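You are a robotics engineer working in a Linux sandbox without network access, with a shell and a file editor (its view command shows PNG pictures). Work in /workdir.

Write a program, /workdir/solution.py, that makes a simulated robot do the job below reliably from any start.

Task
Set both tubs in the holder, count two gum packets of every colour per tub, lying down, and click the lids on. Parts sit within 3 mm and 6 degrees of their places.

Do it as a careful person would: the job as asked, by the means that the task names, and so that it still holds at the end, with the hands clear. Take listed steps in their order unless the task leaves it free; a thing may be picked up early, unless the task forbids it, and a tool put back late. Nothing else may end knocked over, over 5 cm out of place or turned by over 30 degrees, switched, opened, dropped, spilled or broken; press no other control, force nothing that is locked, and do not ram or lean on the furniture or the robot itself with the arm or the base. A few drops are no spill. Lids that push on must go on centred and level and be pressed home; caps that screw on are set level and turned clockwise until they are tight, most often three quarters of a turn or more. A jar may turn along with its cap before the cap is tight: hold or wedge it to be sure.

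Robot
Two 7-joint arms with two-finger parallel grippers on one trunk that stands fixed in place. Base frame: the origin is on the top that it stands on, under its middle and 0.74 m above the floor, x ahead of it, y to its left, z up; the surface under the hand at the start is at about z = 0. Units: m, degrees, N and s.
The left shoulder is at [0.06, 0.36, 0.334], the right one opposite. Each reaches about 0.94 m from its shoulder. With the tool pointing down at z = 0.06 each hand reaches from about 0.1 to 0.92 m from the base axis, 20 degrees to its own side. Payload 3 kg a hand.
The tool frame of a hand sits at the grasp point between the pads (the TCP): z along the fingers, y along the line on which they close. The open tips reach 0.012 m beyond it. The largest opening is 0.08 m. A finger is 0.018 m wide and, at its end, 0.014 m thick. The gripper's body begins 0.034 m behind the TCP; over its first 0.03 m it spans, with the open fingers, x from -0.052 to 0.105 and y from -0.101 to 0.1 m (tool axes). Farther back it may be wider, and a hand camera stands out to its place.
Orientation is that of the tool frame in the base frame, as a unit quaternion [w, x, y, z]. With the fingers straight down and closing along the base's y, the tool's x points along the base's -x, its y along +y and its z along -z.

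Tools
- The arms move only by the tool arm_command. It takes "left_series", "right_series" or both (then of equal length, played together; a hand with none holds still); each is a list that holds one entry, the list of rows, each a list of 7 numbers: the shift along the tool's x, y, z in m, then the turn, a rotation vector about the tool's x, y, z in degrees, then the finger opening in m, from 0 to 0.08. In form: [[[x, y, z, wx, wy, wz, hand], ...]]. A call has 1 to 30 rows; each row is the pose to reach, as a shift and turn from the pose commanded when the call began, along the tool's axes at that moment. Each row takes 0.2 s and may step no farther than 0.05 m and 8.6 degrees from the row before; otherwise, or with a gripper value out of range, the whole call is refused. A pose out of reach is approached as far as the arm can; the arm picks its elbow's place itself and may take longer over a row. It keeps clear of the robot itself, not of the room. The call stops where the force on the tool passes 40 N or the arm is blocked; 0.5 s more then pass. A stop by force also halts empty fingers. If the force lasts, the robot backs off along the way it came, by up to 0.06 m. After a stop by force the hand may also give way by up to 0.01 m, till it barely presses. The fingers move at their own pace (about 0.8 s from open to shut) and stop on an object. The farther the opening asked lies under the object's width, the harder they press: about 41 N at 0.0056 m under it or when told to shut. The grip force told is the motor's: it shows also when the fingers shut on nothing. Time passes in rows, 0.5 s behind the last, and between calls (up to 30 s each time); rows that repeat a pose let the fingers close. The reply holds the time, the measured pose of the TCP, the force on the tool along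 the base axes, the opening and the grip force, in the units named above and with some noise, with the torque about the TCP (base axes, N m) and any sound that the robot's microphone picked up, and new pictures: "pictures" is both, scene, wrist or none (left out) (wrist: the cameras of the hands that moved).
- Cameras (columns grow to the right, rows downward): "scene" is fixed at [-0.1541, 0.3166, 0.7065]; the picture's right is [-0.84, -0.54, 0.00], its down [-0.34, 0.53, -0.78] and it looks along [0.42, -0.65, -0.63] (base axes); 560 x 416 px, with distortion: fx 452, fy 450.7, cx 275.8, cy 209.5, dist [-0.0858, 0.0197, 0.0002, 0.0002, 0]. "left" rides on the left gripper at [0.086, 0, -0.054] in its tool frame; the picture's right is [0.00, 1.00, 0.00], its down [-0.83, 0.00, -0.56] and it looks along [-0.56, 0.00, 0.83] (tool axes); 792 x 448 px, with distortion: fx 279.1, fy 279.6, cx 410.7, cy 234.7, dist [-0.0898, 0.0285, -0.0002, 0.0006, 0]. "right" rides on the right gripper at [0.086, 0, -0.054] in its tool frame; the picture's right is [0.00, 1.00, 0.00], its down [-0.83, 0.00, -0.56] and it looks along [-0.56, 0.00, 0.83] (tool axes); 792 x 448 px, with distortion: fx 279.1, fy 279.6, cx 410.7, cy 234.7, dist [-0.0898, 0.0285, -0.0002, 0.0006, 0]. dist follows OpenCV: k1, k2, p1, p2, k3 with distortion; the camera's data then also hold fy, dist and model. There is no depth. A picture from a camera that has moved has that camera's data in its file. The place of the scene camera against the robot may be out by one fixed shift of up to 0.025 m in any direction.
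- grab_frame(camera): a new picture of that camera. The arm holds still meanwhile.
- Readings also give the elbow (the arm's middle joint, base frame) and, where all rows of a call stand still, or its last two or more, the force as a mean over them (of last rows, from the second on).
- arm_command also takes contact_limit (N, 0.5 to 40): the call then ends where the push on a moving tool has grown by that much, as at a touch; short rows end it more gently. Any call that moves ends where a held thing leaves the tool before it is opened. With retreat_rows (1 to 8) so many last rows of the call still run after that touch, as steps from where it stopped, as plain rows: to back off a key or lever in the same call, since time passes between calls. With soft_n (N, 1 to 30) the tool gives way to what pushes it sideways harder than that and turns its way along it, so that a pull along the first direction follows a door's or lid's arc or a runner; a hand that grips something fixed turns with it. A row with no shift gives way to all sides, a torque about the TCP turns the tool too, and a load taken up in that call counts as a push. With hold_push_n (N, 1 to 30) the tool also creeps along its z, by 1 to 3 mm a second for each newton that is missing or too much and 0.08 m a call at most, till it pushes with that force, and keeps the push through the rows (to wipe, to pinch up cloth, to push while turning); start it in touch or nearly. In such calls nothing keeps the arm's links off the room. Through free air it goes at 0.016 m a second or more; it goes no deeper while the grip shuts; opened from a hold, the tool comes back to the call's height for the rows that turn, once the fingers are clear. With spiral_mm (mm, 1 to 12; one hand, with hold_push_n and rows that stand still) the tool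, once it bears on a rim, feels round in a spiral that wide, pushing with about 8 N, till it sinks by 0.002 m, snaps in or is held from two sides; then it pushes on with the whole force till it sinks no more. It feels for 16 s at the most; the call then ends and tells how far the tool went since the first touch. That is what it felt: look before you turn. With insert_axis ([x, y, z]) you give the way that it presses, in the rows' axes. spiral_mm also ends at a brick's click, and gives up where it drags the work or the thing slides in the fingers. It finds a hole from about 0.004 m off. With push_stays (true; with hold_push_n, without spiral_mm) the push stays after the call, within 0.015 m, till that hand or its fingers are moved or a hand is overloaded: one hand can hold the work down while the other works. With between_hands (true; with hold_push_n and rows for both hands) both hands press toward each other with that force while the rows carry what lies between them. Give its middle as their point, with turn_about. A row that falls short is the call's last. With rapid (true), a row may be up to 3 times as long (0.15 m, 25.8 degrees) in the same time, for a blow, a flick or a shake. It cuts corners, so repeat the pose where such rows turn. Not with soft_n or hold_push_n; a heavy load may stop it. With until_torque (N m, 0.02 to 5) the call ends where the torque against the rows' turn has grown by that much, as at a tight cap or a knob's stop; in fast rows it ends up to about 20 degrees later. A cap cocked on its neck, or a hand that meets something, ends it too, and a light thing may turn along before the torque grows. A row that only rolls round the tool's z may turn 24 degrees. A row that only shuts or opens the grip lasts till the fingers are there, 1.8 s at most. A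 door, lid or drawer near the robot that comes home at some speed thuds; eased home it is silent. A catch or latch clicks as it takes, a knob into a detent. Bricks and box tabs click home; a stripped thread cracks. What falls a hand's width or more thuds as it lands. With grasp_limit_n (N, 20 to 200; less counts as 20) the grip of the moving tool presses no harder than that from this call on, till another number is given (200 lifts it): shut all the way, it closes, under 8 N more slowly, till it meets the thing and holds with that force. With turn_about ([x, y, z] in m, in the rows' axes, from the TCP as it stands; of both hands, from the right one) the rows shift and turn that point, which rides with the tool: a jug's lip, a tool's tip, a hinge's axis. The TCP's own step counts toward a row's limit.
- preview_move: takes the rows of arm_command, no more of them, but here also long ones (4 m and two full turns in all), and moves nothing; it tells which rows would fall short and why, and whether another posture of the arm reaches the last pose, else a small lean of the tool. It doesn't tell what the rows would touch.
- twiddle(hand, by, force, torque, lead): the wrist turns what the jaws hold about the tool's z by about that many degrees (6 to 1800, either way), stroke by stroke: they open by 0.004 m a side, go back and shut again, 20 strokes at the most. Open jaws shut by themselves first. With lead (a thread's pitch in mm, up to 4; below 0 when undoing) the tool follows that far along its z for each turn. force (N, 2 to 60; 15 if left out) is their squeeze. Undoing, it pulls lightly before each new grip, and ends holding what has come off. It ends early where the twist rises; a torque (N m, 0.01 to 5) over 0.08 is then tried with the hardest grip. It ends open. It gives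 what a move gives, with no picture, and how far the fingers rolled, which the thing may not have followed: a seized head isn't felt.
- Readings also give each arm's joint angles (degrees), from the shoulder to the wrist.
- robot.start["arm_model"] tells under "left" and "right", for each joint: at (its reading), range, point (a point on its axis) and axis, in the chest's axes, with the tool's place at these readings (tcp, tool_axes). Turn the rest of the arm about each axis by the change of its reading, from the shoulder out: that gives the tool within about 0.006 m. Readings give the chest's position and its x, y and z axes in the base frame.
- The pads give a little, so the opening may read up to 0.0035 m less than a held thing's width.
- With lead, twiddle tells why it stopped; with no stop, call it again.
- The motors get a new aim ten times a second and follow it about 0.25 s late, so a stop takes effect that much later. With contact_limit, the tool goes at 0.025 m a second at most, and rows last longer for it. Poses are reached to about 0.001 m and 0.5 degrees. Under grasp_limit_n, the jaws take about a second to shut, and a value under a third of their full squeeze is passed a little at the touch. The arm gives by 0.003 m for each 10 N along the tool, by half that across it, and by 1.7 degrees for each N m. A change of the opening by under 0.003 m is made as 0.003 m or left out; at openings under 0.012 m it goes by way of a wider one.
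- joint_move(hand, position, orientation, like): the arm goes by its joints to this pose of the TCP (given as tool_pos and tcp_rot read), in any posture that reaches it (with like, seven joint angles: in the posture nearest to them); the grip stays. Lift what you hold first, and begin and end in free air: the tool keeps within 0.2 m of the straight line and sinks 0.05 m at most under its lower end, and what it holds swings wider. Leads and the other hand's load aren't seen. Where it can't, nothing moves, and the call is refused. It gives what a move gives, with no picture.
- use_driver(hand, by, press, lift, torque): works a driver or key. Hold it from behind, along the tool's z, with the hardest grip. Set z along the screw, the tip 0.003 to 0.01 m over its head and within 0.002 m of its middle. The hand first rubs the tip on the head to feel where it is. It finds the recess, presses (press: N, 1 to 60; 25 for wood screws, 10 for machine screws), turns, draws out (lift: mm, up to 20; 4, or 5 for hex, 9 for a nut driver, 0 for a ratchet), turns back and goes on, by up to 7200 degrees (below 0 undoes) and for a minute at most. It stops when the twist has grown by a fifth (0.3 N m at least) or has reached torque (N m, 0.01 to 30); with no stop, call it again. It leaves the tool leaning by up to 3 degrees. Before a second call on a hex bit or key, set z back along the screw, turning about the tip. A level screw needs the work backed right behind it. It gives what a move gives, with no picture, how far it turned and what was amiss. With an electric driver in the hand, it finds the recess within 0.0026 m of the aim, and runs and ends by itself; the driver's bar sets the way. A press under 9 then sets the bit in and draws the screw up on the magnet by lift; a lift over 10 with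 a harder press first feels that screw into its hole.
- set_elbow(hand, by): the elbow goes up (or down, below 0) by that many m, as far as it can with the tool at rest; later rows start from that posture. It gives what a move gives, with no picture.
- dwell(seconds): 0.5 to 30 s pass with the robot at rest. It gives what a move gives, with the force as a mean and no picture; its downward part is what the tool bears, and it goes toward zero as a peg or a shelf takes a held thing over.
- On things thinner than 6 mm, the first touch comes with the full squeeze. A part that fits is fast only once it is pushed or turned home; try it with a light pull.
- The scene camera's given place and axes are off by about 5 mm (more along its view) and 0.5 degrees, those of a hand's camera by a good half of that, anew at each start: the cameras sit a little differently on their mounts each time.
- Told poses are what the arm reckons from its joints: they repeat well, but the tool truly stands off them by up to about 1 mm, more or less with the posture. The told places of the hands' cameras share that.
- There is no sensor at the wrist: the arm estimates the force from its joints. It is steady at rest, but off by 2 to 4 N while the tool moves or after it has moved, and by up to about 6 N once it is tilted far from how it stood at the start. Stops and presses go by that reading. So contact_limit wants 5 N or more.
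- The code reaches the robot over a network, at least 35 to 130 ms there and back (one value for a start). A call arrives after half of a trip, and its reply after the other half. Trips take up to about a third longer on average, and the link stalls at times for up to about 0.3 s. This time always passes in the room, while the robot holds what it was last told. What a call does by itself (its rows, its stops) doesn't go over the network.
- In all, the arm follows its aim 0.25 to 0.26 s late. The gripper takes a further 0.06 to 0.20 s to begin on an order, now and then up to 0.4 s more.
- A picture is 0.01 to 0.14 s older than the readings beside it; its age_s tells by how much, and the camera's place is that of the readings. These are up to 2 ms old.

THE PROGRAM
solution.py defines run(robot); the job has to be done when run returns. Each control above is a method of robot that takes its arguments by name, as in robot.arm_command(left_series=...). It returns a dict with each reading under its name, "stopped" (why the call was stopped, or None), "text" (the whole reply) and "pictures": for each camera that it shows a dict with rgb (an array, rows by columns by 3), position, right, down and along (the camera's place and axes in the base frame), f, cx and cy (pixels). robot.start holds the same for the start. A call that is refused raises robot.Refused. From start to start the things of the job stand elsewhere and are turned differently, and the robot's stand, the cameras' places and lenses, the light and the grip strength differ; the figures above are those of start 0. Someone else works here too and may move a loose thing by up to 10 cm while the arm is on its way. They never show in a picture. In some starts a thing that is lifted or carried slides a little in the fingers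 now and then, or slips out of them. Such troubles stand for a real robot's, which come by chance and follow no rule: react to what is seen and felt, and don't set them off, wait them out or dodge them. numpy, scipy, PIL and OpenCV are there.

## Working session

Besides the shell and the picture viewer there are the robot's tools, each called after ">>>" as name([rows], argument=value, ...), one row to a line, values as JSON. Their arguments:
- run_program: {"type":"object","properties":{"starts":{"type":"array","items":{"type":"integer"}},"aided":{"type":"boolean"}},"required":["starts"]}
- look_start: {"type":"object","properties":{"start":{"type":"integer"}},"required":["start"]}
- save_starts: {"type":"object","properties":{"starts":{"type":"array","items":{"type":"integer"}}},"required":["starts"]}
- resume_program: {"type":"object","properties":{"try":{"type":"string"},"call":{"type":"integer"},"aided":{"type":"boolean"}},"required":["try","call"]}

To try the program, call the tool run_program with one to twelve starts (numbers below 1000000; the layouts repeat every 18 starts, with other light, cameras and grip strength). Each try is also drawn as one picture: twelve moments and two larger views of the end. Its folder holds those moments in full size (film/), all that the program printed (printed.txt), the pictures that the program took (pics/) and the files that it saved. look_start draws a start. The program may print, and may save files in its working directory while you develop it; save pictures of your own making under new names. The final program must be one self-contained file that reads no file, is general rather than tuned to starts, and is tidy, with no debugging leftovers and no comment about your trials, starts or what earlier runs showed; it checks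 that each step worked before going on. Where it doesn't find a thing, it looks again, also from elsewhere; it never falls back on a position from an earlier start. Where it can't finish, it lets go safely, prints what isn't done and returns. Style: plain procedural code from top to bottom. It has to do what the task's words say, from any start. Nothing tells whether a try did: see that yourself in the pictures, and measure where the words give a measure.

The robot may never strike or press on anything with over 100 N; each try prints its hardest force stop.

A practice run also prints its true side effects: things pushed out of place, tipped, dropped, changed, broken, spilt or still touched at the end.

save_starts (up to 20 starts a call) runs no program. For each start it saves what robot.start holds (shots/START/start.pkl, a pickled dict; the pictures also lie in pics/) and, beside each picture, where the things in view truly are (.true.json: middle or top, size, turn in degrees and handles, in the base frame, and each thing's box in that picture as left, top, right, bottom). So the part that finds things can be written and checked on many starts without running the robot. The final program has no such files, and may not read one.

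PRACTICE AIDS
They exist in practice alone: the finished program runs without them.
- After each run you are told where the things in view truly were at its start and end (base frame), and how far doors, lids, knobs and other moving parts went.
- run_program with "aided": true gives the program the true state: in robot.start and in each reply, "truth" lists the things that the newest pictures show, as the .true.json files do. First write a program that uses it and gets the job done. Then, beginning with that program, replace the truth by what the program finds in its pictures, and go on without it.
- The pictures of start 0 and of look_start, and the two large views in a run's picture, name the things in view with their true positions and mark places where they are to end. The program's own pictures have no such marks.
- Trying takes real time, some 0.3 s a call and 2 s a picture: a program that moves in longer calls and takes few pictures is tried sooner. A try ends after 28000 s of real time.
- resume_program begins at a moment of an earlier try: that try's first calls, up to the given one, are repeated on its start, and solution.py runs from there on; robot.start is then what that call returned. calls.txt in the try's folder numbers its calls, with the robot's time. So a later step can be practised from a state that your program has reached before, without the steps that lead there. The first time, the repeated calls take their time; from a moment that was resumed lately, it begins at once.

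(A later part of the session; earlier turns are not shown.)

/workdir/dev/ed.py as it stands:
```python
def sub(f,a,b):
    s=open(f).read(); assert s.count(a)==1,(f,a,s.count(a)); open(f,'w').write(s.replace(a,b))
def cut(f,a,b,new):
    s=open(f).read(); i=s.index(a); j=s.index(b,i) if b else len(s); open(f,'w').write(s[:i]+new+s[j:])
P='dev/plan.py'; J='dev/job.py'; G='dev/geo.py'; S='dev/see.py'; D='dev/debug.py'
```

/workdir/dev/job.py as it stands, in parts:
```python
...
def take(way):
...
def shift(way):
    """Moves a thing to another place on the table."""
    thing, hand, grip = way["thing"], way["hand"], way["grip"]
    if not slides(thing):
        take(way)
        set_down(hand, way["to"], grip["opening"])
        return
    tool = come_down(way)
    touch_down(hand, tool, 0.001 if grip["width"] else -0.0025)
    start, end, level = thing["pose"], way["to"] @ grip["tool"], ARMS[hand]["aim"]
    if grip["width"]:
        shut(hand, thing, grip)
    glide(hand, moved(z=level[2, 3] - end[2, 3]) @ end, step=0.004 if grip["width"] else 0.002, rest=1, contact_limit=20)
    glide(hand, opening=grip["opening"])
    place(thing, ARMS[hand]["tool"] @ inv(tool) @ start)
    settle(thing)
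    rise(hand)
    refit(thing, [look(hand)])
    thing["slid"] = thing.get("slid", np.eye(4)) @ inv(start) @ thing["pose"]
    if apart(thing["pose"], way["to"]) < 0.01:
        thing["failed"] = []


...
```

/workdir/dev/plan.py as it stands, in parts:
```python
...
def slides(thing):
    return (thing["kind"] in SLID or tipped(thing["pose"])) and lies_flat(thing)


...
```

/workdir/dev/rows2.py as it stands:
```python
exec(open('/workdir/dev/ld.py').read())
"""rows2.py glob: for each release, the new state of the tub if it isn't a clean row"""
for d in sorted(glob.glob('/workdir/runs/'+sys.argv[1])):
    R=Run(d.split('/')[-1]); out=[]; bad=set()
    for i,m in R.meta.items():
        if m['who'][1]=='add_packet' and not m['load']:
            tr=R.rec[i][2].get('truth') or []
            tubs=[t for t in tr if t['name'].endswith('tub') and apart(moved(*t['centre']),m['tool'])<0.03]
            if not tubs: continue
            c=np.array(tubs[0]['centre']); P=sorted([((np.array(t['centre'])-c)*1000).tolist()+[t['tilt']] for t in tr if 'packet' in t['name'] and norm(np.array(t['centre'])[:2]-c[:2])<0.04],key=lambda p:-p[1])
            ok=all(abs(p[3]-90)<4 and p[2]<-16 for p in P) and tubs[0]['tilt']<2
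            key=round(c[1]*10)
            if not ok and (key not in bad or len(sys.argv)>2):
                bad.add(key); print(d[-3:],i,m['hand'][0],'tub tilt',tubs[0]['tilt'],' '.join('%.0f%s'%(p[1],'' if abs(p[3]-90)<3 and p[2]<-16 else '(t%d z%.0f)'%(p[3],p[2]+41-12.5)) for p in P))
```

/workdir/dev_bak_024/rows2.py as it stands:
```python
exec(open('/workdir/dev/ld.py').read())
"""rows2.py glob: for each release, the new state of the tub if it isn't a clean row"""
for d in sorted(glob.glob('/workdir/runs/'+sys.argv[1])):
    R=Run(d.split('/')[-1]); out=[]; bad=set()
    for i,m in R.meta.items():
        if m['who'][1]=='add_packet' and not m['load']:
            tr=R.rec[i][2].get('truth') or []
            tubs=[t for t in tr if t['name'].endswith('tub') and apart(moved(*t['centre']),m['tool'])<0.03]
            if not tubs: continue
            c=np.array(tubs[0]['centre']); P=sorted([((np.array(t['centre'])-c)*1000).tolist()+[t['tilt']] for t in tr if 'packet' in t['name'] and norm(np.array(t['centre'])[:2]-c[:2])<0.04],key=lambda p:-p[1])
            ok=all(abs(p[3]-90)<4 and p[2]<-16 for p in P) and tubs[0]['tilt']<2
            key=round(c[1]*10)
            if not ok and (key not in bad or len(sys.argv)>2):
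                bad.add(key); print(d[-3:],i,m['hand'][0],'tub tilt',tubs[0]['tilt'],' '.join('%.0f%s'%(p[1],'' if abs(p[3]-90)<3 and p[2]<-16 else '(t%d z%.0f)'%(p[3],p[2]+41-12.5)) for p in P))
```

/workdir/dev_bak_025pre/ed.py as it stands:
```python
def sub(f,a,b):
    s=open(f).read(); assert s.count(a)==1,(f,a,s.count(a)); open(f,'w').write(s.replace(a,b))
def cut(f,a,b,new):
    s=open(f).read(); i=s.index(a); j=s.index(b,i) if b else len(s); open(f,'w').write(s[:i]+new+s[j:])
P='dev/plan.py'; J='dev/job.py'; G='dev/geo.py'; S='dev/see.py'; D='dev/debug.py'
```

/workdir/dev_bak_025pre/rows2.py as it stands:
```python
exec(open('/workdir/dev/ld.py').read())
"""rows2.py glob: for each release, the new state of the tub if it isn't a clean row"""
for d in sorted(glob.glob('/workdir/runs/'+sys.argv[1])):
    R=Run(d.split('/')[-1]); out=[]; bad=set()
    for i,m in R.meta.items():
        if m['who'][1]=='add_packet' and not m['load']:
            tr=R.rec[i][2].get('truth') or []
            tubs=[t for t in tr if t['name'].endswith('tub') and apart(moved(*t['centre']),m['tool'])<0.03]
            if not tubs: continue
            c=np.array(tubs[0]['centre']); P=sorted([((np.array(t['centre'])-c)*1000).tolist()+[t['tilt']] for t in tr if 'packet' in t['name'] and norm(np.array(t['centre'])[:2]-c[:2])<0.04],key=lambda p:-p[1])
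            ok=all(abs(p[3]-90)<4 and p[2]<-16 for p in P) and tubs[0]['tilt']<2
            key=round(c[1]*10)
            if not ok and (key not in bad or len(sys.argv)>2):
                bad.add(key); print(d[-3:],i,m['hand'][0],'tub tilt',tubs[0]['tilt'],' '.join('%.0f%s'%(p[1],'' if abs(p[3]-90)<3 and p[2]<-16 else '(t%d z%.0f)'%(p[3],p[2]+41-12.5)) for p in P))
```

View /workdir/runs/025_start234/film.png

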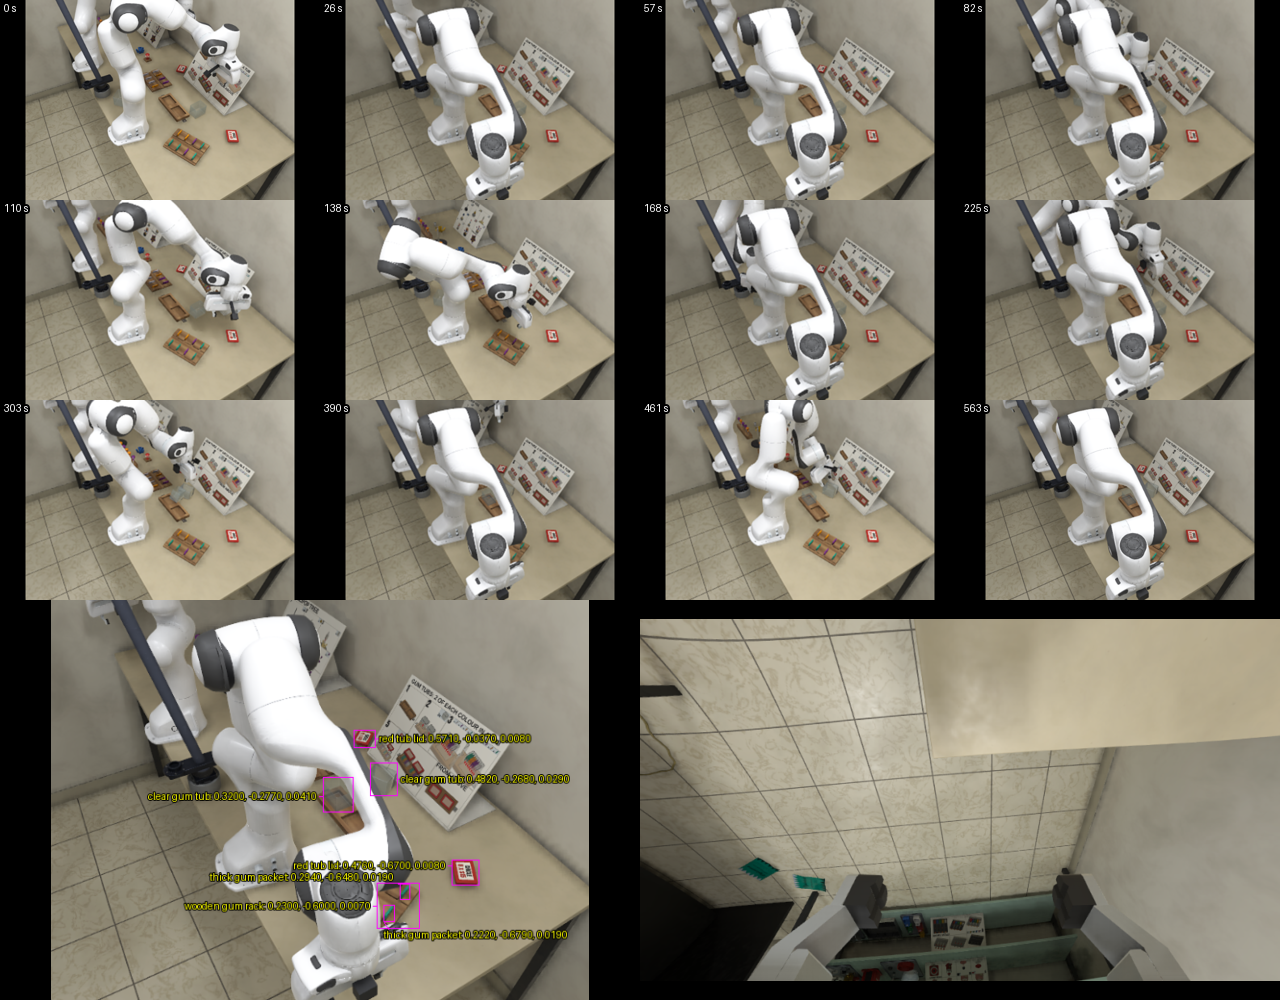

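```bash
cd /workdir && sed -n '96,117p;142,159p;199,214p' runs/025_start234/log.txt | cut -c1-260; sed -n 209,276p dev/plan.py
```

```text
== come_down ('tub', '(0.0693 -0.1306 0.0000 y42.6)', ('left', (0.08, 180, 0, 0, -0.01, 0.0), 0), np.float64(3.6), 'None')
63 t150 hop<travel joint r [0.488, -0.58, 0.2138] F [0.9, 0.5, -0.5] op 0.0799 [-36, -1, 8, 139, 2, 42, -73] like-off 26  
64 t154 hop<travel joint r [-0.0223, -0.8786, 0.241] F [2.2, 0.7, 0.7] op 0.0799 [-147, 4, 46, 130, 4, 47, -11] like-off 4  
65 t157 hop<travel joint l [0.3817, 0.77, 0.2165] F [0.4, 0.7, 0.1] op 0.0799 [-91, 6, 38, 132, 1, 43, -19] like-off 2  
66 t159 hop<travel joint l [0.5731, 0.402, 0.1907] F [1.1, 0.1, 0.3] op 0.0799 [-38, 7, 32, 134, -2, 40, -27] like-off 1  
67 t162 hop<travel joint l [0.4328, 0.0169, 0.1652] F [0.3, -0.1, -0.3] op 0.0799 [17, 9, 25, 136, -4, 36, -35] like-off 1  
68 joint_move REFUSED left [ 0.062 -0.137  0.14 ] [73.0, 11.0, 17.0, 138.0, -6.0, 32.0, -44.0]
69 joint_move REFUSED left [ 0.062 -0.137  0.14 ] [47.0, 14.0, 41.0, 138.0, -17.0, 33.0, -36.0]
70 joint_move REFUSED left [ 0.062 -0.137  0.14 ] [106.0, 11.0, -16.0, 138.0, 5.0, 32.0, -52.0]
71 t164 hop<travel joint l [0.0627, -0.1378, 0.1401] F [-0.3, 0.7, 0.1] op 0.0799 [32, 19, 56, 137, -28, 36, -28] like-off 0  
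72 t166 snap<come_down arm_c l [0.0621, -0.1375, 0.1401] F [0.1, 0.2, 0.2] op 0.0799 [32, 19, 56, 137, -28, 36, -28]   
     refit tub True [0.98] (0.0686 -0.1319 0.0000 y43.4) moved 1.5 err[0.6 0.1 0.0 mm 0.4 deg tilt 0] 0.0s
73 t167 come_down<take arm_c l [0.0609, -0.1382, 0.0858] F [0.3, -0.6, 0.3] op 0.0799 [40, 27, 46, 135, -39, 31, -20]   
74 t168 snap<come_down arm_c l [0.0612, -0.1381, 0.0859] F [0.4, -0.7, 0.1] op 0.0799 [40, 27, 46, 135, -39, 31, -20]   
     refit tub True [0.98] (0.0684 -0.1318 0.0000 y43.3) moved 0.2 err[0.4 0.2 0.0 mm 0.3 deg tilt 0] 0.0s
75 t170 take<fetch arm_c l [0.0607, -0.1395, 0.0521] F [0.9, -0.7, 0.3] op 0.0799 [45, 32, 40, 133, -45, 29, -16]   
76 t172 shut<take arm_c l [0.0607, -0.1394, 0.052] F [1.0, -0.7, 0.4] op 0.0573 [45, 32, 40, 133, -45, 29, -16]   
77 t173 take<fetch arm_c l [0.0609, -0.139, 0.0639] F [0.4, 0.7, -0.3] op 0.0573 [44, 30, 42, 134, -43, 30, -17]   
78 t174 rise<take arm_c l [0.0605, -0.1388, 0.1403] F [0.3, -0.8, -0.2] op 0.0573 [32, 19, 56, 136, -28, 36, -27]   
79 t177 hop<travel joint l [0.2556, -0.2214, 0.1935] F [-0.6, 0.2, -0.5] op 0.0573 [50, 23, 22, 111, -8, 50, -125] like-off 2  
80 t180 hop<travel joint l [0.3034, -0.2573, 0.1624] F [-0.3, -1.1, 0.0] op 0.0 [55, 32, 15, 100, -9, 50, -178] like-off 20 STOP stopped (left hand): the held thing left the tool; the commanded pose is now the measured one 
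!!!!! Setback: the tub is not in the left hand
== come_down ('tub', '(0.4170 -0.4373 0.0000 y4.9)', ('right', (0.08, 0, 20, 0, 0.01, 0.0), 0), np.float64(7.0), 'None')
101 t272 hop<travel joint l [0.615, 0.0302, 0.3897] F [1.4, -0.8, 0.0] op 0.0799 [27, 16, 5, 89, -4, 76, -123] like-off 0  
102 t274 hop<travel joint l [0.5366, 0.3586, 0.5017] F [0.9, 0.1, 0.7] op 0.0799 [1, -15, -1, 110, 0, 85, -85] like-off 1  
103 t278 hop<travel joint l [0.3989, 0.7571, 0.3599] F [0.1, -1.0, 0.1] op 0.0799 [-68, -5, 18, 120, 1, 66, -47] like-off 7  
104 t281 hop<travel joint l [-0.0221, 0.8782, 0.2406] F [1.4, -0.5, -0.6] op 0.0799 [-143, 4, 43, 130, 4, 47, -10] like-off 7  
105 t284 hop<travel joint r [0.3189, -0.7294, 0.1792] F [1.0, 0.3, 1.1] op 0.0799 [-70, 3, 15, 139, -2, 49, -10] like-off 4  
106 t287 hop<travel joint r [0.4271, -0.4358, 0.14] F [0.4, 0.5, 0.4] op 0.0799 [1, 1, -11, 147, -6, 51, -10] like-off 14  
107 t288 snap<come_down arm_c r [0.4271, -0.436, 0.1398] F [0.4, 0.5, 0.5] op 0.0799 [1, 1, -11, 147, -6, 51, -10]   
     refit tub True [0.92] (0.4171 -0.4363 0.0000 y5.0) moved 1.1 err[-0.9 -0.3 0.0 mm 0.0 deg tilt 0] 0.0s
108 t289 come_down<take arm_c r [0.4273, -0.4357, 0.0853] F [0.3, 0.7, -0.5] op 0.0799 [1, 10, -10, 147, -5, 42, -11]   
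109 t290 snap<come_down arm_c r [0.4273, -0.4357, 0.0857] F [0.3, 0.4, -0.5] op 0.0799 [1, 10, -10, 147, -5, 42, -11]   
     refit tub True [0.91] (0.4168 -0.4361 0.0000 y5.1) moved 0.4 err[-1.2 -0.1 0.0 mm 0.1 deg tilt 0] 0.0s
110 t292 take<fetch arm_c r [0.4267, -0.4344, 0.0526] F [0.5, -0.3, 0.4] op 0.0799 [1, 16, -10, 147, -4, 37, -11]   
111 t294 shut<take arm_c r [0.4272, -0.4344, 0.0526] F [1.0, -0.1, 0.3] op 0.0573 [0, 16, -10, 146, -4, 38, -11]   
112 t295 take<fetch arm_c r [0.427, -0.4348, 0.0647] F [0.9, -0.3, 1.3] op 0.0573 [1, 14, -10, 147, -4, 40, -11]   
113 t296 rise<take arm_c r [0.4263, -0.4351, 0.1404] F [1.5, -0.8, 0.5] op 0.0573 [1, 1, -11, 147, -6, 51, -10]   
114 t298 hop<travel joint r [0.3637, -0.3025, 0.1515] F [1.3, 0.6, 0.5] op 0.0163 [14, -13, 3, 163, -20, 46, -30] like-off 15 STOP stopped (right hand): the held thing left the tool; the commanded pose is now the measured one 
!!!!! Setback: the tub is not in the right hand
== come_down ('tub', '(0.4166 -0.2862 0.0290 y118.9)', ('right', (0.004, 180, 150), 0), np.float64(3.5), '(0.4170 -0.3000 0.0390 y0.0)')
145 t390 hop<travel joint l [0.6327, 0.1047, 0.3155] F [-0.2, -0.4, 0.5] op 0.0799 [-17, 15, 41, 107, 3, 56, -22] like-off 1  
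146 t393 hop<travel joint l [0.5756, 0.5245, 0.33] F [0.8, -0.3, 0.4] op 0.0799 [-86, -4, 65, 121, 13, 60, -26] like-off 6  
147 t395 hop<travel joint l [0.3366, 0.8183, 0.2916] F [0.8, -0.4, -0.1] op 0.0799 [-99, 0, 38, 125, 9, 54, -19] like-off 22  
148 t397 hop<travel joint l [-0.0226, 0.8787, 0.2413] F [0.8, 0.8, 0.3] op 0.0799 [-149, 4, 49, 130, 3, 47, -10] like-off 1  
149 t400 hop<travel joint r [0.3844, -0.693, 0.1832] F [1.3, -0.4, 0.1] op 0.0799 [-78, 4, 28, 137, 18, 49, -78] like-off 2  
150 t402 hop<travel joint r [0.4626, -0.3002, 0.1397] F [0.6, -0.7, 0.4] op 0.0799 [-15, 5, 15, 144, 32, 51, -144] like-off 1  
151 t403 snap<come_down arm_c r [0.4626, -0.3003, 0.1397] F [0.7, -0.7, 0.6] op 0.0799 [-15, 5, 15, 144, 32, 51, -144]   
     refit tub True [0.98] (0.4206 -0.2820 0.0290 y117.0) moved 5.7 err[-1.0 0.9 0.0 mm -0.0 deg tilt 90] 0.0s
152 t404 come_down<shift arm_c r [0.4655, -0.2979, 0.0874] F [0.3, 0.6, -0.2] op 0.0799 [-14, 14, 15, 143, 35, 44, -146]   
153 t405 snap<come_down arm_c r [0.4655, -0.2981, 0.0878] F [0.3, 0.5, -0.3] op 0.0799 [-14, 14, 15, 143, 35, 44, -146]   
     refit tub True [0.86] (0.4206 -0.2819 0.0290 y117.3) moved 0.2 err[-1.1 1.3 0.0 mm 0.3 deg tilt 90] 0.0s
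154 t407 touch_down<shift arm_c r [0.4662, -0.2985, 0.0667] F [1.0, 0.9, 0.6] op 0.0799 [-14, 17, 15, 143, 35, 40, -147]   
155 t410 touch_down<shift arm_c r [0.466, -0.298, 0.0462] F [0.9, 0.2, -0.2] op 0.0799 [-14, 21, 15, 142, 36, 38, -149]   
!!!!! Setback: the fingertips did not touch as planned
156 t411 rise<keep_trying arm_c r [0.4662, -0.2985, 0.1503] F [0.0, -0.5, 0.2] op 0.0799 [-15, 4, 15, 144, 33, 52, -142]   
def grip(penalty, opening, width, z, turn, pitch=0, roll=0, x=0.0, y=0.0, sink=0.0):
    """tool: the hand's pose in the thing's frame. sink: how much lower the fingertips are to meet the ground.
    hold: the thing's pose in the hand, once the pads have squared it."""
    return {"penalty": penalty, "opening": opening, "width": width, "tool": down(z, turn, pitch, roll, x, y), "sink": sink,
            "hold": inv(down(z - sink, turn, pitch, 0, x, y)), "name": (opening, turn, pitch, roll, x, y)}


def plain_grips(kind):
    """Grips with which a thing can go straight to its place."""
    if kind in ROW:
        return [grip(abs(pitch) / 4 + abs(roll) / 6, 0.028, 0.008, 0.0265, turn, pitch, roll)
                for turn in (0, 180) for pitch in (0, 8, -8, 14, -14) for roll in (0, 6, -6, 11, -11)]
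    if kind in FLAT:
        return [grip(abs(pitch) / 3 + (opening < 0.04), opening, 0.021, 0.024, turn, pitch, sink=0.012)
                for turn in (0, 180) for pitch in (0, 8, -8) for opening in (0.042, 0.032)]
    z, pitches = {"tub": (0.052, (0, 10, -10, 20, -20)), "lid": (0.02, (0, 10, -10))}[kind]
    return [grip(abs(pitch) / 8 + abs(x) * 100 + (opening < 0.08), opening, 0.058, z, turn, pitch, 0, x)
            for turn in (0, 180) for pitch in pitches for x in (0, 0.01, -0.01) for opening in (0.08, 0.07)]


def turning_grips(kind):
    """Grips at the edges all round a tub or a lid, across its width and, for a tub, from floor to rim."""
    half, grips = np.array(MODELS[kind]["size"]) / 2, []
    for across, depth in ((frame(), 0.012), (frame("x", 90), 0.004))[:2 if kind == "tub" else 1]:
        for pitch in range(0, 360, 15):
            for turn in (0, 180):
                tool = across @ down(0, turn, pitch)
                way, width = tool[:3, 2].round(3), 2 * half @ abs(tool[:3, 1])
                inset = np.minimum(2 * half - 0.002 - abs(tool[:3, :3]) @ (0.009, 0, 0.012), depth)
                tool = moved(*(0, 0, half[2]) - np.sign(way) * (half - inset)) @ tool
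                grips.append({"penalty": 0, "opening": 0.08, "width": width, "tool": tool, "sink": 0, "hold": inv(tool), "name": (depth, turn, pitch)})
    return grips


def slides(thing):
    return (thing["kind"] in SLID or tipped(thing["pose"])) and lies_flat(thing)


def awkward_grips(thing):
    """Grips that serve only to move a thing to where it is easier to get at. A rack is slid by one of its blocks, other things under the fingertips."""
    kind, leans = thing["kind"], (0, 15, -15, 28, -28, 40, -40)
    if kind == "rack":
        return [grip(abs(pitch) / 12 + abs(x) * 15, 0.06, 0.05, 0.0205, turn, pitch, 0, x, y)
                for x in (0, 0.046, -0.046, 0.084, -0.084) for y in (0.039, -0.039) for turn in (0, 180) for pitch in leans[:5]]
    if slides(thing):
        middle = box_of(thing)[0]
        top = inv(thing["pose"]) @ levelled(middle, 2 * middle[2, 3])
        tips = [grip(abs(pitch) / 10 + abs(x) * 60, 0.02, 0, 0.012, turn, pitch, 0, x)
                for turn in range(0, 360, 20) for pitch in leans[:3] for x in (0, 0.015, -0.015)]
        return [{**tip, "tool": top @ tip["tool"]} for tip in tips]
    if tipped(thing["pose"]):
        return turning_grips(kind)
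    if kind in ROW:
        return ([grip(abs(pitch) / 20 + abs(roll) / 8 + abs(x) * 50, 0.028, 0.008, 0.0225, turn, pitch, roll, x)
                 for turn in (0, 180) for pitch in leans for roll in (0, 11, -11) for x in (0, 0.015, -0.015)]
                + [grip(2 + abs(pitch) / 20, 0.064, 0.046, 0.0225, turn, pitch) for turn in (90, 270) for pitch in leans])
    if kind in FLAT:
        return [grip(abs(pitch) / 10 + abs(x) * 50, width + 0.016, width, 0.024, turn + flip, pitch, 0, x, sink=0.012)
                for turn, width, x in ((0, 0.021, 0), (0, 0.021, 0.013), (0, 0.021, -0.013), (90, 0.046, 0)) for flip in (0, 180) for pitch in leans[:3]]
    if kind == "tub":
        return ([grip(abs(pitch) / 20 + abs(x) * 50, 0.074, 0.058, 0.054, turn, pitch, 0, x)
                 for turn in (0, 180) for pitch in leans for x in (0, 0.02, -0.02)]
                + [grip(2 + abs(pitch) / 20, 0.026, 0.003, 0.057, turn + flip, pitch, 0, side * x, side * y)
                   for turn, x, y in ((0, 0, 0.0275), (90, 0.0375, 0)) for flip in (0, 180) for side in (1, -1) for pitch in leans[:5]])
    return [grip(abs(pitch) / 20 + abs(x) * 50, 0.074, 0.058, 0.02, turn, pitch, 0, x)
            for turn in (0, 180) for pitch in leans for x in (0, 0.015, -0.015, 0.03, -0.03)]
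```

```bash
cd /workdir && sed -n 277,479p dev/plan.py; sed -n 1,37p dev/plan.py
```

```text
def approaches(tool):
    """Ways down to a pose, as (penalty, [hover, ready, pose]): from straight above, or from the side away from a foot."""
    foot = min(ARM_FOOT.values(), key=lambda foot: norm(tool[:2, 3] - foot[:2]))
    away = (tool[:2, 3] - foot[:2]) / norm(tool[:2, 3] - foot[:2])
    return [(shift * 20, [moved(*away * shift, max(HOVER - tool[2, 3], 0.07)) @ tool, moved(z=READY) @ tool, tool])
            for shift in ((0, 0.04, 0.08) if norm(tool[:2, 3] - foot[:2]) < 0.3 else (0,))]


def filled_in(stops):
    return [stops[0]] + [pose for a, b in zip(stops, stops[1:]) for pose in between(a, b, 3)]


def steep(tool):
    return tool[2, 2] < -0.4


def hand_change(hand):
    return float(norm(ARMS[hand]["joints"] - PARKED) < 30)


def plan_pick(thing, grips, limit, onward):
    """The easiest way to take the thing, counting the cost of what is to follow; None if all cost more than the limit."""
    boxes, options, later = obstacles(thing), [], {}
    for grip in (grip for grip in grips if steep(thing["pose"] @ grip["tool"])):
        for penalty, stops in approaches(thing["pose"] @ grip["tool"]):
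            cost = grip["penalty"] + penalty + squeeze(tool_room(filled_in(stops), grip["opening"], boxes).min())
            options += [(cost + hand_change(hand), hand, grip, stops, (hand, grip["name"], penalty)) for hand in HANDS]
    best = None
    for cost, hand, grip, stops, name in sorted(options, key=lambda option: option[0]):
        held = (hand, grip["hold"].tobytes())
        if cost + later.get(held, 0) < limit and name not in thing.get("failed", ()):
            joints, effort = best_posture(hand, stops, boxes)
            if cost + effort < limit and held not in later:
                later[held] = onward(hand, grip)
            cost += effort + later.get(held, 0)
            if cost < limit:
                limit, best = cost, {"thing": thing, "hand": hand, "grip": grip, "stops": stops, "joints": joints, "name": name, "cost": cost}
    return best


def on_table(pose, opening):
    """A goal. touches: the things that the hand may come near there. opening: the fingers' as they let go."""
    return {"pose": pose, "touches": [], "opening": opening, "hover": HOVER}


def plan_put(hand, thing, hold, goal):
    """The easier of the two ways round to bring a held thing down on the goal."""
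    boxes = obstacles(thing, *goal["touches"])
    ways = []
    for turn in (0, 180):
        tool = goal["pose"] @ frame("z", turn) @ inv(hold)
        stops = [moved(z=max(goal["hover"] - tool[2, 3], 0.04)) @ tool, tool]
        cost = squeeze(tool_room(filled_in(stops), goal["opening"], boxes, {"thing": thing, "hold": hold}).min()) if steep(tool) else np.inf
        joints, effort = best_posture(hand, stops, boxes) if np.isfinite(cost) else (None, np.inf)
        ways.append({"turn": turn, "joints": joints, "cost": float(cost + effort)})
    return min(ways, key=lambda way: way["cost"])


def plan_delivery(things, goals, limit):
    """The easiest way to bring one of the things straight to one of the goals."""
    best = None
    for thing in things:
        for goal in goals:
            way = plan_pick(thing, plain_grips(thing["kind"]), limit, lambda hand, grip: plan_put(hand, thing, grip["hold"], goal)["cost"])
            if way:
                limit, best = way["cost"], {**way, "goal": goal}
    return best


def place(thing, pose):
    """Notes a thing's new pose; what stands on it goes along."""
    for rider in THINGS:
        if rider.get("on") is thing:
            place(rider, pose @ inv(thing["pose"]) @ rider["pose"])
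    thing["pose"] = pose


def table_room(thing, poses):
    """How far the thing would keep from each of the others and from the table's edge, at each of these poses."""
    length, width, height = MODELS[thing["kind"]]["size"]
    levels = (0, height / 2, height) if tipped(poses[0]) else (height / 2,)
    points = np.concatenate([grid(np.linspace(-length, length, 13) / 2, np.linspace(-width, width, 11) / 2, z).reshape(-1, 3) for z in levels])
    points = np.array([apply(pose, points) for pose in poses])
    riders = [other for other in THINGS if other.get("on") is thing]
    tabs = [(holder["pose"], HOLDER_TABS) for holder in things_of("holder")]
    gaps = [box_gaps(points, 0, [box]) for box in obstacles(thing, *riders) + FOOT_BOXES + tabs]
    return np.array(gaps + [points[..., 0].min(1) - TABLE["area"][0], points[..., 1].min(1) - TABLE["area"][2]]).T


def slide_places(thing):
    """Poses to which the thing can be slid, the handiest first."""
    pose, middle = thing["pose"], box_of(thing)[0][:3, 3]
    steps = [(abs(far - 0.033) + abs(turn) * 0.0008, frame("z", turn, middle + apply(frame("z", way), (far, 0, 0))) @ moved(*-middle) @ pose)
             for far in (0.02, 0.033, 0.055, 0.08, 0.12, 0.17) for way in range(0, 360, 30) for turn in (0, 18, -18, 40, -40)]
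    least = np.minimum(table_room(thing, [pose]) - 0.001, 0.006)
    return [goal for _, goal in sorted(steps, key=lambda step: step[0]) if (table_room(thing, between(pose, goal, 6)) > least).all()]


def free_places(thing, near):
    """Poses on the bare table with room all round for the thing, the nearest first."""
    spots = [frame("z", turn, (x, y, 0)) for x in np.arange(0.2, 0.6, 0.05) for y in np.arange(-0.7, 0.7, 0.05) for turn in (0, 90, 45, 135)]
    return sorted((spot for spot, room in zip(spots, table_room(thing, spots).min(1)) if room > 0.035), key=lambda spot: apart(spot, near))[::3]


def resting_poses(thing, lies, near):
    """Poses at free places of the table in which the thing lies in one of these ways."""
    length, width, height = MODELS[thing["kind"]]["size"]
    lies = [moved(z=-apply(lie, block(length, width, -height / 2, height / 2))[:, 2].min()) @ lie @ moved(z=-height / 2) for lie in lies]
    spots = free_places(thing, near)[:60]
    return [spot @ frame("z", turn) @ lie for lie in lies for spot in spots for turn in (0, 180)]


def resting_place(hand, thing, hold, opening, poses):
    """The first of these poses in which the hand can easily set the thing down, or None."""
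    return next((pose for pose in poses if plan_put(hand, thing, hold, on_table(pose, opening))["cost"] < 8), None)


def plan_turning(thing, lies):
    """A way to take a thing that has tipped over and to set it down in one of these lies."""
    def onward(hand, grip):
        pose = places[hand, grip["name"]] = resting_place(hand, thing, grip["hold"], grip["opening"], poses)
        return np.inf if pose is None else sum(8 * (1 - abs((at @ grip["tool"])[2, 2])) ** 2 for at in (thing["pose"], pose))

    for lie in lies:
        places, poses = {}, resting_poses(thing, [lie], thing["pose"])
        way = plan_pick(thing, turning_grips(thing["kind"]), HARD, onward)
        if way:
            return {**way, "to": places[way["hand"], way["grip"]["name"]]}
    return None


def plan_righting(thing):
    """A way to turn a thing that has tipped over toward standing, or else to move it to where that can be done."""
    start, lies = thing["pose"], LIES[thing["kind"]]
    now = int(np.argmax([abs(lie[2, :2]) @ abs(start[2, :2]) + lie[2, 2] * start[2, 2] for lie in lies]))
    way = plan_turning(thing, lies[:max(now, 1)])
    for pose in [] if way else slide_places(thing)[::3] if slides(thing) else resting_poses(thing, [lies[now]], start)[:24]:
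        failed = thing.pop("failed", [])
        place(thing, pose)
        helps = plan_turning(thing, lies[:now])
        thing.update(pose=start, failed=failed)
        way = plan_shift(thing, pose) if helps else None
        if way:
            break
    return way


def plan_shift(thing, pose):
    """The easiest way to slide or carry the thing to this pose on the table."""
    start, boxes = thing["pose"], obstacles(thing)

    def carried(hand, grip):
        return plan_put(hand, thing, grip["hold"], on_table(pose, grip["opening"]))["cost"]

    def slid(hand, grip):
        tools = [step @ grip["tool"] for step in [start] + between(start, pose, 3)]
        tools.append(moved(z=READY) @ tools[-1])
        cost = squeeze(tool_room(tools, grip["opening"], still).min())
        return cost + (best_posture(hand, tools[::-1], boxes)[1] if np.isfinite(cost) else 0)

    still = obstacles(thing, *[other for other in THINGS if other.get("on") is thing])
    way = plan_pick(thing, awkward_grips(thing), HARD, slid if slides(thing) else carried)
    return way and {**way, "to": pose}


def plan_easing(thing, goals):
    """A way to move the thing, or the rack that it stands in, so that it can then be brought to one of the goals."""
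    if tipped(thing["pose"]):
        return plan_righting(thing)
    for mover in [thing["on"], thing] if thing.get("on") else [thing]:
        start, tries = mover["pose"], 0
        if not plan_pick(mover, awkward_grips(mover), HARD, lambda hand, grip: 0):
            continue
        for pose in (slide_places(mover) if slides(mover) else free_places(mover, start))[:150]:
            place(mover, pose)
            helps = plan_delivery([thing], goals, EASY - 3)
            place(mover, start)
            way = plan_shift(mover, pose) if helps else None
            tries += bool(helps)
            if way:
                return way
            if tries > 12:
                break
    return None


def plan_looks(spot, hands=HANDS):
    """Postures from which a hand's camera sees this spot, one for each side, the easiest first."""
    boxes, found = obstacles(), []
    tall = [box for box in boxes + FOOT_BOXES if corners(box)[:, 2].max() > 0.1]
    for turn in range(0, 360, 45):
        for back in (0.02, 0.1, 0.19):
            tool = frame("z", turn, (*spot[:2, 3], 0)) @ down(0.2, x=-back)
            sight = np.linspace(apply(tool, CAMERA), spot[:3, 3] + (0, 0, 0.03), 12)
            if tool_room([tool], 0.08, boxes)[0] > 0.02 and box_gaps(sight[None], 0, tall)[0] > 0.015:
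                for hand in hands:
                    joints, cost = best_posture(hand, [tool], boxes)
                    cost += back * 15 + hand_change(hand) * 2 + (0.5 if turn % 180 else 0) + (1 if turn % 90 else 0)
                    found += [(cost + norm(joints - ARMS[hand]["joints"]) / 300, hand, joints, turn)] if np.isfinite(cost) else []
    best = {}
    for _, hand, joints, turn in sorted(found, key=lambda look: look[0]):
        best.setdefault(turn, (hand, joints))
    return list(best.values())


# ---------------------------------------------------------------- keeping clear

def things_of(*kinds):
    return [thing for thing in THINGS if thing["kind"] in kinds]


def all_but(*ignored):
    return [thing for thing in THINGS if not any(thing is other for other in ignored) and thing["pose"] is not None]


def box_of(thing):
    if thing["kind"] == "card":
        return thing["pose"] @ frame("y", 29, (CARD_FACE[0, 0], 0, 0)) @ moved(0.073, 0, 0.152), np.array([0.075, 0.212, 0.154])
    size = np.array(MODELS[thing["kind"]]["size"])
    return thing["pose"] @ moved(z=size[2] / 2), size / 2


def lies_flat(thing):
    """Whether the thing rests on the bare table with one of its sides."""
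    middle, half = box_of(thing)
    axis = abs(middle[2, :3]).argmax()
    return abs(middle[2, axis]) > 0.99 and middle[2, 3] < half[axis] + 0.005


def settle(thing):
    """Makes the pose of a thing that lies flat exact in height and tilt."""
    middle, half = box_of(thing)
    up = middle[2, :3].round()
    lean = np.degrees(np.cross(up, middle[2, :3]))
    place(thing, moved(z=half @ abs(up) - middle[2, 3]) @ middle @ nudge(np.r_[0, 0, 0, lean]) @ moved(z=-half[2]))


def obstacles(*ignored):
    return MAST_BOXES + [SIDE_WALL] + FIXED + [box_of(thing) for thing in all_but(*ignored)]
```

```bash
cd /workdir && python3 - <<'E'
exec(open('dev/ed.py').read())
sub(P,'''            return {**way, "to": places[way["hand"], way["grip"]["name"]]}''','''            return {**way, "to": places[way["hand"], way["grip"]["name"]], "slide": False}''')
sub(P,'''    return way and {**way, "to": pose}''','''    return way and {**way, "to": pose, "slide": slides(thing)}''')
sub(J,'''    if not slides(thing):
        take(way)''','''    if not way["slide"]:
        take(way)''')
E
cat dev/drop.py; echo ------; cat dev/drop2.py; grep -c "" runs/025_start234/calls.txt; grep -l "not in the" runs/0[12]*/log.txt | tr '\n' ' '
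```

```text
# test harness: lets packets fall on the way
_bring = bring_over; _D["n"] = 0; MAX_SETBACKS = 30
def bring_over(hand, goal):
    arm = ARMS[hand]
    if arm["load"]["thing"]["kind"] in ROW and goal["touches"]:
        _D["n"] += 1
        if _D["n"] in (2, 7, 12, 17):
            rng = np.random.default_rng(int(abs(arm["tool"][1, 3]) * 1e6))
            share = rng.choice([0, rng.uniform(0, 0.4), rng.uniform(0.3, 0.8), rng.uniform(0.7, 1)])
            if share > 0.7:
                _bring(hand, goal); to = moved(*rng.normal(size=2) * 0.02, 0.01) @ arm["aim"]
            else: to = moved(*(goal["pose"] - arm["aim"])[:2, 3] * share, 0.01) @ arm["aim"]
            if tool_room(between(arm["aim"], to, 6), 0.03, obstacles()).min() > 0.02: glide(hand, to)
            load, arm["load"] = arm["load"], None
            log("== DROP", load["thing"]["kind"], "%.2f" % share, _p(arm["tool"]))
            glide(hand, opening=0.02); glide(hand, opening=0); arm["load"] = load
            check_load(hand)
    return _bring(hand, goal)
_wrap("find_again", lambda r, dt, b, t: log("== found", t["kind"], _p(t["pose"]), t.get("sure"), _true(t["kind"], t["pose"]), [x.get("packets") for x in things_of("tub")], "%.0fs" % dt))
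------

# test harness: lets tubs and lids fall on the way; no packets are packed
_bring = bring_over; _D["n"] = {"tub": 0, "lid": 0}; MAX_SETBACKS = 24
def missing(tub): return []
def bring_over(hand, goal):
    arm = ARMS[hand]; load = arm["load"]; kind = load["thing"]["kind"]
    rng = np.random.default_rng(int(abs(arm["tool"][1, 3]) * 1e6) + _D["calls"])
    if kind == DROPPED and goal["touches"] and _D["n"][kind] < 6 and rng.uniform() < 0.85:
        _D["n"][kind] += 1
        here = arm["aim"]; pose = _bring(hand, goal); there = arm["aim"]
        way = (here - there)[:2, 3]; way /= max(norm(way), 1e-6)
        back = rng.choice([0, rng.uniform(0.01, 0.06), rng.uniform(0.04, 0.16), rng.uniform(0.04, 0.16)])
        speed = min(back, 0.1) * 0.3
        start = moved(*way * (back + 2.5 * speed), back * 0.1) @ there @ frame("z", rng.normal() * back * 150)
        if tool_room(between(there, start, 8), 0.08, obstacles(), load).min() > 0.004 and np.isfinite(best_posture(hand, [there, start], obstacles())[1]):
            glide(hand, start, rest=2)
            rows = [[*(difference(arm["aim"], moved(*-way * speed * k) @ start) / (1000, 1000, 1000, 1, 1, 1)).tolist(), 0.066] for k in range(1, 5)]
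            log("== DROP", kind, "back %.3f" % back)
            arm["load"] = None
            note(LINK["robot"].arm_command(**{hand + "_series": [rows]})); arm["aim"] = arm["tool"]
            glide(hand, opening=0, rest=3); arm["load"] = load
            log("     lies", [(t["centre"], t["yaw"], t.get("tilt")) for t in LINK["reply"]["truth"] if t["name"].endswith(kind)])
            check_load(hand)
    return _bring(hand, goal)
_wrap("find_again", lambda r, dt, b, t: log("== found", t["kind"], _p(t["pose"]), "tilt %.0f" % np.degrees(np.arccos(min(t["pose"][2, 2], 1))), "%.2f" % t.get("sure"), _true(t["kind"], t["pose"]), "%.0fs" % dt))
DROPPED = "lid" if int(time.time() * 1000) % 2 else "tub"
219
runs/011_start5/log.txt runs/014_start112/log.txt runs/016_start142/log.txt runs/018_start148/log.txt runs/018_start150/log.txt runs/020_start163/log.txt runs/020_start164/log.txt runs/020_start165/log.txt runs/020_start166/log.txt runs/020_start167/log.txt runs/020_start171/log.txt runs/020_start172/log.txt runs/020_start176/log.txt runs/021_start180/log.txt runs/021_start181/log.txt runs/021_start182/log.txt runs/021_start183/log.txt runs/021_start184/log.txt runs/021_start185/log.txt runs/021_start186/log.txt runs/021_start187/log.txt runs/021_start188/log.txt runs/021_start189/log.txt runs/021_start190/log.txt runs/021_start191/log.txt runs/022_start180/log.txt runs/022_start181/log.txt runs/022_start182/log.txt runs/022_start183/log.txt runs/022_start184/log.txt runs/022_start185/log.txt runs/022_start186/log.txt runs/022_start187/log.txt runs/022_start188/log.txt runs/022_start189/log.txt runs/022_start190/log.txt runs/022_start191/log.txt runs/023_start198/log.txt runs/024_start216/log.txt runs/024_start232/log.txt runs/025_start234/log.txt 
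```

```bash
cd /workdir && python3 dev/rows2.py '025*' | cut -c1-260; cat dev/t38.py | head -30; python3 dev/t38.py 025 | cut -c1-200
```

```text
237 361 l tub tilt 0 31 23 15 -22(t180 z4)
exec(open('/workdir/dev/ld.py').read())
def T_of(r,h):
    w,*v=r[h+'_tcp_rot']; T=moved(*r[h+'_tool_pos']); T[:3,:3]=Rotation.from_quat([*v,w]).as_matrix(); return T
for d in sorted(sum((glob.glob('/workdir/runs/%s*'%p) for p in sys.argv[1:]),[])):
    try: R=Run(d.split('/')[-1])
    except Exception as e: continue
    for i,m in R.meta.items():
        if m['who'][1]=='add_packet' and not m['load']:
            tubs=[t for t in m['things'] if t['kind']=='tub' and t['pose'] is not None and apart(t['pose'],m['tool'])<0.03]
            if not tubs or len(tubs[0]['packets'])!=1: continue
            tr=R.rec[i][2].get('truth') or []; I=inv(tubs[0]['pose'])
            P=[(apply(I,t['centre'])*1000,t['tilt']) for t in tr if 'packet' in t['name']]; P=[p for p in P if abs(p[0][0])<40 and abs(p[0][1])<30]
            if not P: continue
            h=m['hand']; T=I@T_of(R.rec[i-2][2],h); tip=apply(T,(0,0,0.016))*1000
            print(d[-12:],i,h[0],'rel x%.1f z%.1f lean %.1f pitch %.1f'%(tip[0],T[2,3]*1000+8,np.degrees(np.arcsin(T[0,2])),np.degrees(np.arcsin(T[1,2]))),'ydir %+d'%round(T[0,1]),'-> x%.1f t%s'%(P[0][0][0],P[0][1]), 'TOPPLED' if P[0][1]<60 else '')
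025_start235 110 r rel x2.5 z45.1 lean 1.0 pitch 0.3 ydir +1 -> x2.7 t90 
025_start235 287 l rel x3.0 z44.7 lean 1.0 pitch -0.1 ydir -1 -> x6.7 t90 
025_start236 105 l rel x3.8 z44.6 lean 1.1 pitch 0.1 ydir +1 -> x3.9 t90 
025_start236 279 l rel x4.2 z45.5 lean 1.3 pitch -0.0 ydir -1 -> x4.9 t90 
025_start237 125 r rel x3.3 z44.7 lean 1.1 pitch -0.0 ydir -1 -> x3.9 t90 
025_start237 295 r rel x3.6 z45.0 lean 1.1 pitch -0.1 ydir -1 -> x3.9 t90 
025_start238 135 l rel x3.3 z45.1 lean 1.1 pitch -0.1 ydir -1 -> x6.3 t90 
025_start238 310 l rel x3.6 z44.9 lean 0.9 pitch -0.0 ydir -1 -> x3.3 t90 
025_start239 118 l rel x3.3 z44.8 lean 1.3 pitch -0.1 ydir -1 -> x3.8 t90 
025_start239 288 l rel x3.5 z46.3 lean 1.1 pitch 7.9 ydir -1 -> x6.8 t90 
025_start241 120 r rel x3.3 z47.3 lean 1.1 pitch 13.9 ydir +1 -> x3.8 t90 
025_start241 289 r rel x3.4 z47.4 lean 1.2 pitch 13.8 ydir +1 -> x3.8 t90 
025_start242 119 r rel x3.2 z47.7 lean 0.9 pitch 14.0 ydir -1 -> x6.9 t90 
025_start242 292 r rel x2.5 z48.0 lean 1.0 pitch 14.0 ydir -1 -> x2.9 t90 
025_start248 113 l rel x2.5 z44.9 lean 1.1 pitch 0.1 ydir -1 -> x2.9 t90 
025_start248 286 r rel x3.1 z47.8 lean 1.2 pitch 13.8 ydir +1 -> x6.9 t90 
025_start249 148 l rel x2.1 z45.0 lean 1.1 pitch -0.1 ydir -1 -> x3.0 t90 
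025_start249 322 l rel x2.7 z46.9 lean 1.1 pitch 7.9 ydir +1 -> x4.0 t90 
025_start250 115 l rel x2.8 z45.3 lean 1.1 pitch -0.1 ydir -1 -> x7.0 t90 
025_start250 287 l rel x3.3 z46.5 lean 1.2 pitch 8.0 ydir -1 -> x4.0 t90 
025_start251 112 l rel x2.7 z44.9 lean 1.0 pitch -0.0 ydir +1 -> x4.3 t90 
025_start251 284 l rel x2.9 z45.0 lean 1.1 pitch 0.2 ydir +1 -> x4.3 t90 
```

```bash
cd /workdir && awk '$1>=322 && $1<=362 {p=1} /in tub|entry/ && p {print} $1==363 {exit} $1>=340 && $1<=361 && /join_row|let_go|add_packet/ {print}' runs/025_start237/log.txt | cut -c1-200; sed -n '/^def clear_entry/,/^def /p' dev/see.py
```

```text
     entry -5.5 -> -5.5
340 t600 snap<add_packet arm_c l [0.3189, 0.1227, 0.1251] F [-3.4, 1.7, -1.8] op 0.0275 [49, -7, -7, 165, -2, 22, 44]   
     in tub [(-16, 0, 15, 0, 90), (-5, 0, 15, 0, 90), (6, 0, 15, 0, 90), (15, 1, 15, 0, 90), (23, 2, 15, 0, 90), (31, 0, 15, 0, 90)]
     in tub [(7, -1, 15, -1, 90), (18, -2, 15, -1, 90), (26, 0, 15, -1, 90)]
350 t618 snap<join_row arm_c l [0.3197, 0.1217, 0.1248] F [-1.9, 2.5, -1.7] op 0.0071 [28, -3, 12, 157, 16, 38, 26]   
     entry -5.5 -> -5.5
353 t623 join_row<add_packet arm_c l [0.3201, 0.1181, 0.0699] F [-2.3, 1.5, -0.5] op 0.0071 [28, 8, 13, 157, 20, 27, 23]   
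354 t624 feel_down<join_row arm_c l [0.3187, 0.1186, 0.0696] F [-1.6, 2.0, -1.0] op 0.0071 [28, 8, 13, 157, 20, 26, 23]   
355 t626 feel_down<join_row arm_c l [0.3193, 0.1178, 0.0497] F [-2.7, 1.1, -0.7] op 0.0071 [32, 12, 10, 156, 22, 23, 21]   
356 t628 join_row<add_packet arm_c l [0.3186, 0.1286, 0.0502] F [-0.7, 0.9, -0.2] op 0.0071 [35, 11, 6, 156, 13, 26, 29]   
357 t629 join_row<add_packet arm_c l [0.3185, 0.1154, 0.0501] F [-2.4, 2.6, -1.4] op 0.0071 [31, 12, 11, 156, 24, 23, 19]   
358 t630 join_row<add_packet arm_c l [0.3185, 0.1173, 0.0518] F [-0.9, 0.6, 0.1] op 0.0071 [32, 11, 10, 156, 21, 24, 21]   
359 t631 let_go<add_packet arm_c l [0.3185, 0.1173, 0.0518] F [-1.1, 0.3, 0.2] op 0.0119 [32, 11, 10, 156, 21, 24, 21]   
360 t633 add_packet<keep_trying arm_c l [0.319, 0.1218, 0.1253] F [-3.6, 0.5, -0.7] op 0.0119 [32, -4, 9, 158, 15, 38, 28]   
361 t634 snap<add_packet arm_c l [0.3189, 0.1218, 0.1252] F [-3.3, 0.5, -0.6] op 0.0279 [32, -3, 9, 158, 15, 38, 28]   
     in tub [(-16, 0, 15, 0, 90), (-5, 0, 15, 0, 90), (6, 0, 15, 0, 90), (15, 1, 15, 0, 90), (23, 2, 15, 0, 90), (31, 0, 15, 0, 90)]
     in tub [(-22, -1, 8, 1, 180), (15, -1, 15, 1, 90), (23, -2, 15, 1, 90), (31, 1, 15, 0, 90)]
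def clear_entry(view, pose, guess):
    """The place along a tub (mm), as near to the guess as may be, where a packet clears those that are in it."""
    along = np.arange(-12, 12.1, 0.5)
    seen = np.nan_to_num(tones(view, pixels(view, apply(pose, grid((guess + along) / 1000, np.arange(-0.012, 0.0121, 0.002), 0.015)))))
    taken = np.median(norm(seen - np.median(seen[abs(along) <= 1.5], 0), axis=2), 1) > 0.2
    low, high = max(along[taken & (along < -1.5)], default=-12), min(along[taken & (along > 1.5)], default=12)
    middle = (low + high) / 2
    return np.clip(guess + np.clip(0, min(low + 6, middle), max(high - 6, middle)), -8, 8)
```

```bash
cd /workdir && ls v | head -50; ls runs | cut -c1-3 | uniq -c | tr '\n' ' '; grep -ril "leaflet\|card" dev/exp*.py dev/probe1.py
```

```text
011_start11.png
011_start5.png
a.png
b.png
body.pkl
c.pkl
c.png
f1.pkl
f1.txt
f2.pkl
f2.txt
f3.pkl
f3.txt
f4.pkl
f4.txt
first.txt
g1.txt
g2.txt
held.pkl
lids.pkl
moves16.pkl
o1.txt
o2.txt
t51_0.txt
t51_1.txt
w0.pkl
w1.pkl
w10.pkl
w11.pkl
w12.pkl
w13.pkl
w14.pkl
w15.pkl
w16.pkl
w17.pkl
w2.pkl
w3.pkl
w4.pkl
w5.pkl
w6.pkl
w7.pkl
w8.pkl
w9.pkl
      1 002       1 003       9 004       9 005       1 006       1 007       6 008       3 009       3 010       3 011       6 012       2 013      12 014       2 015      12 016       4 017      12 018       6 019       8 020      12 021      12 022      12 023      12 024      12 025 dev/exp4.py
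```

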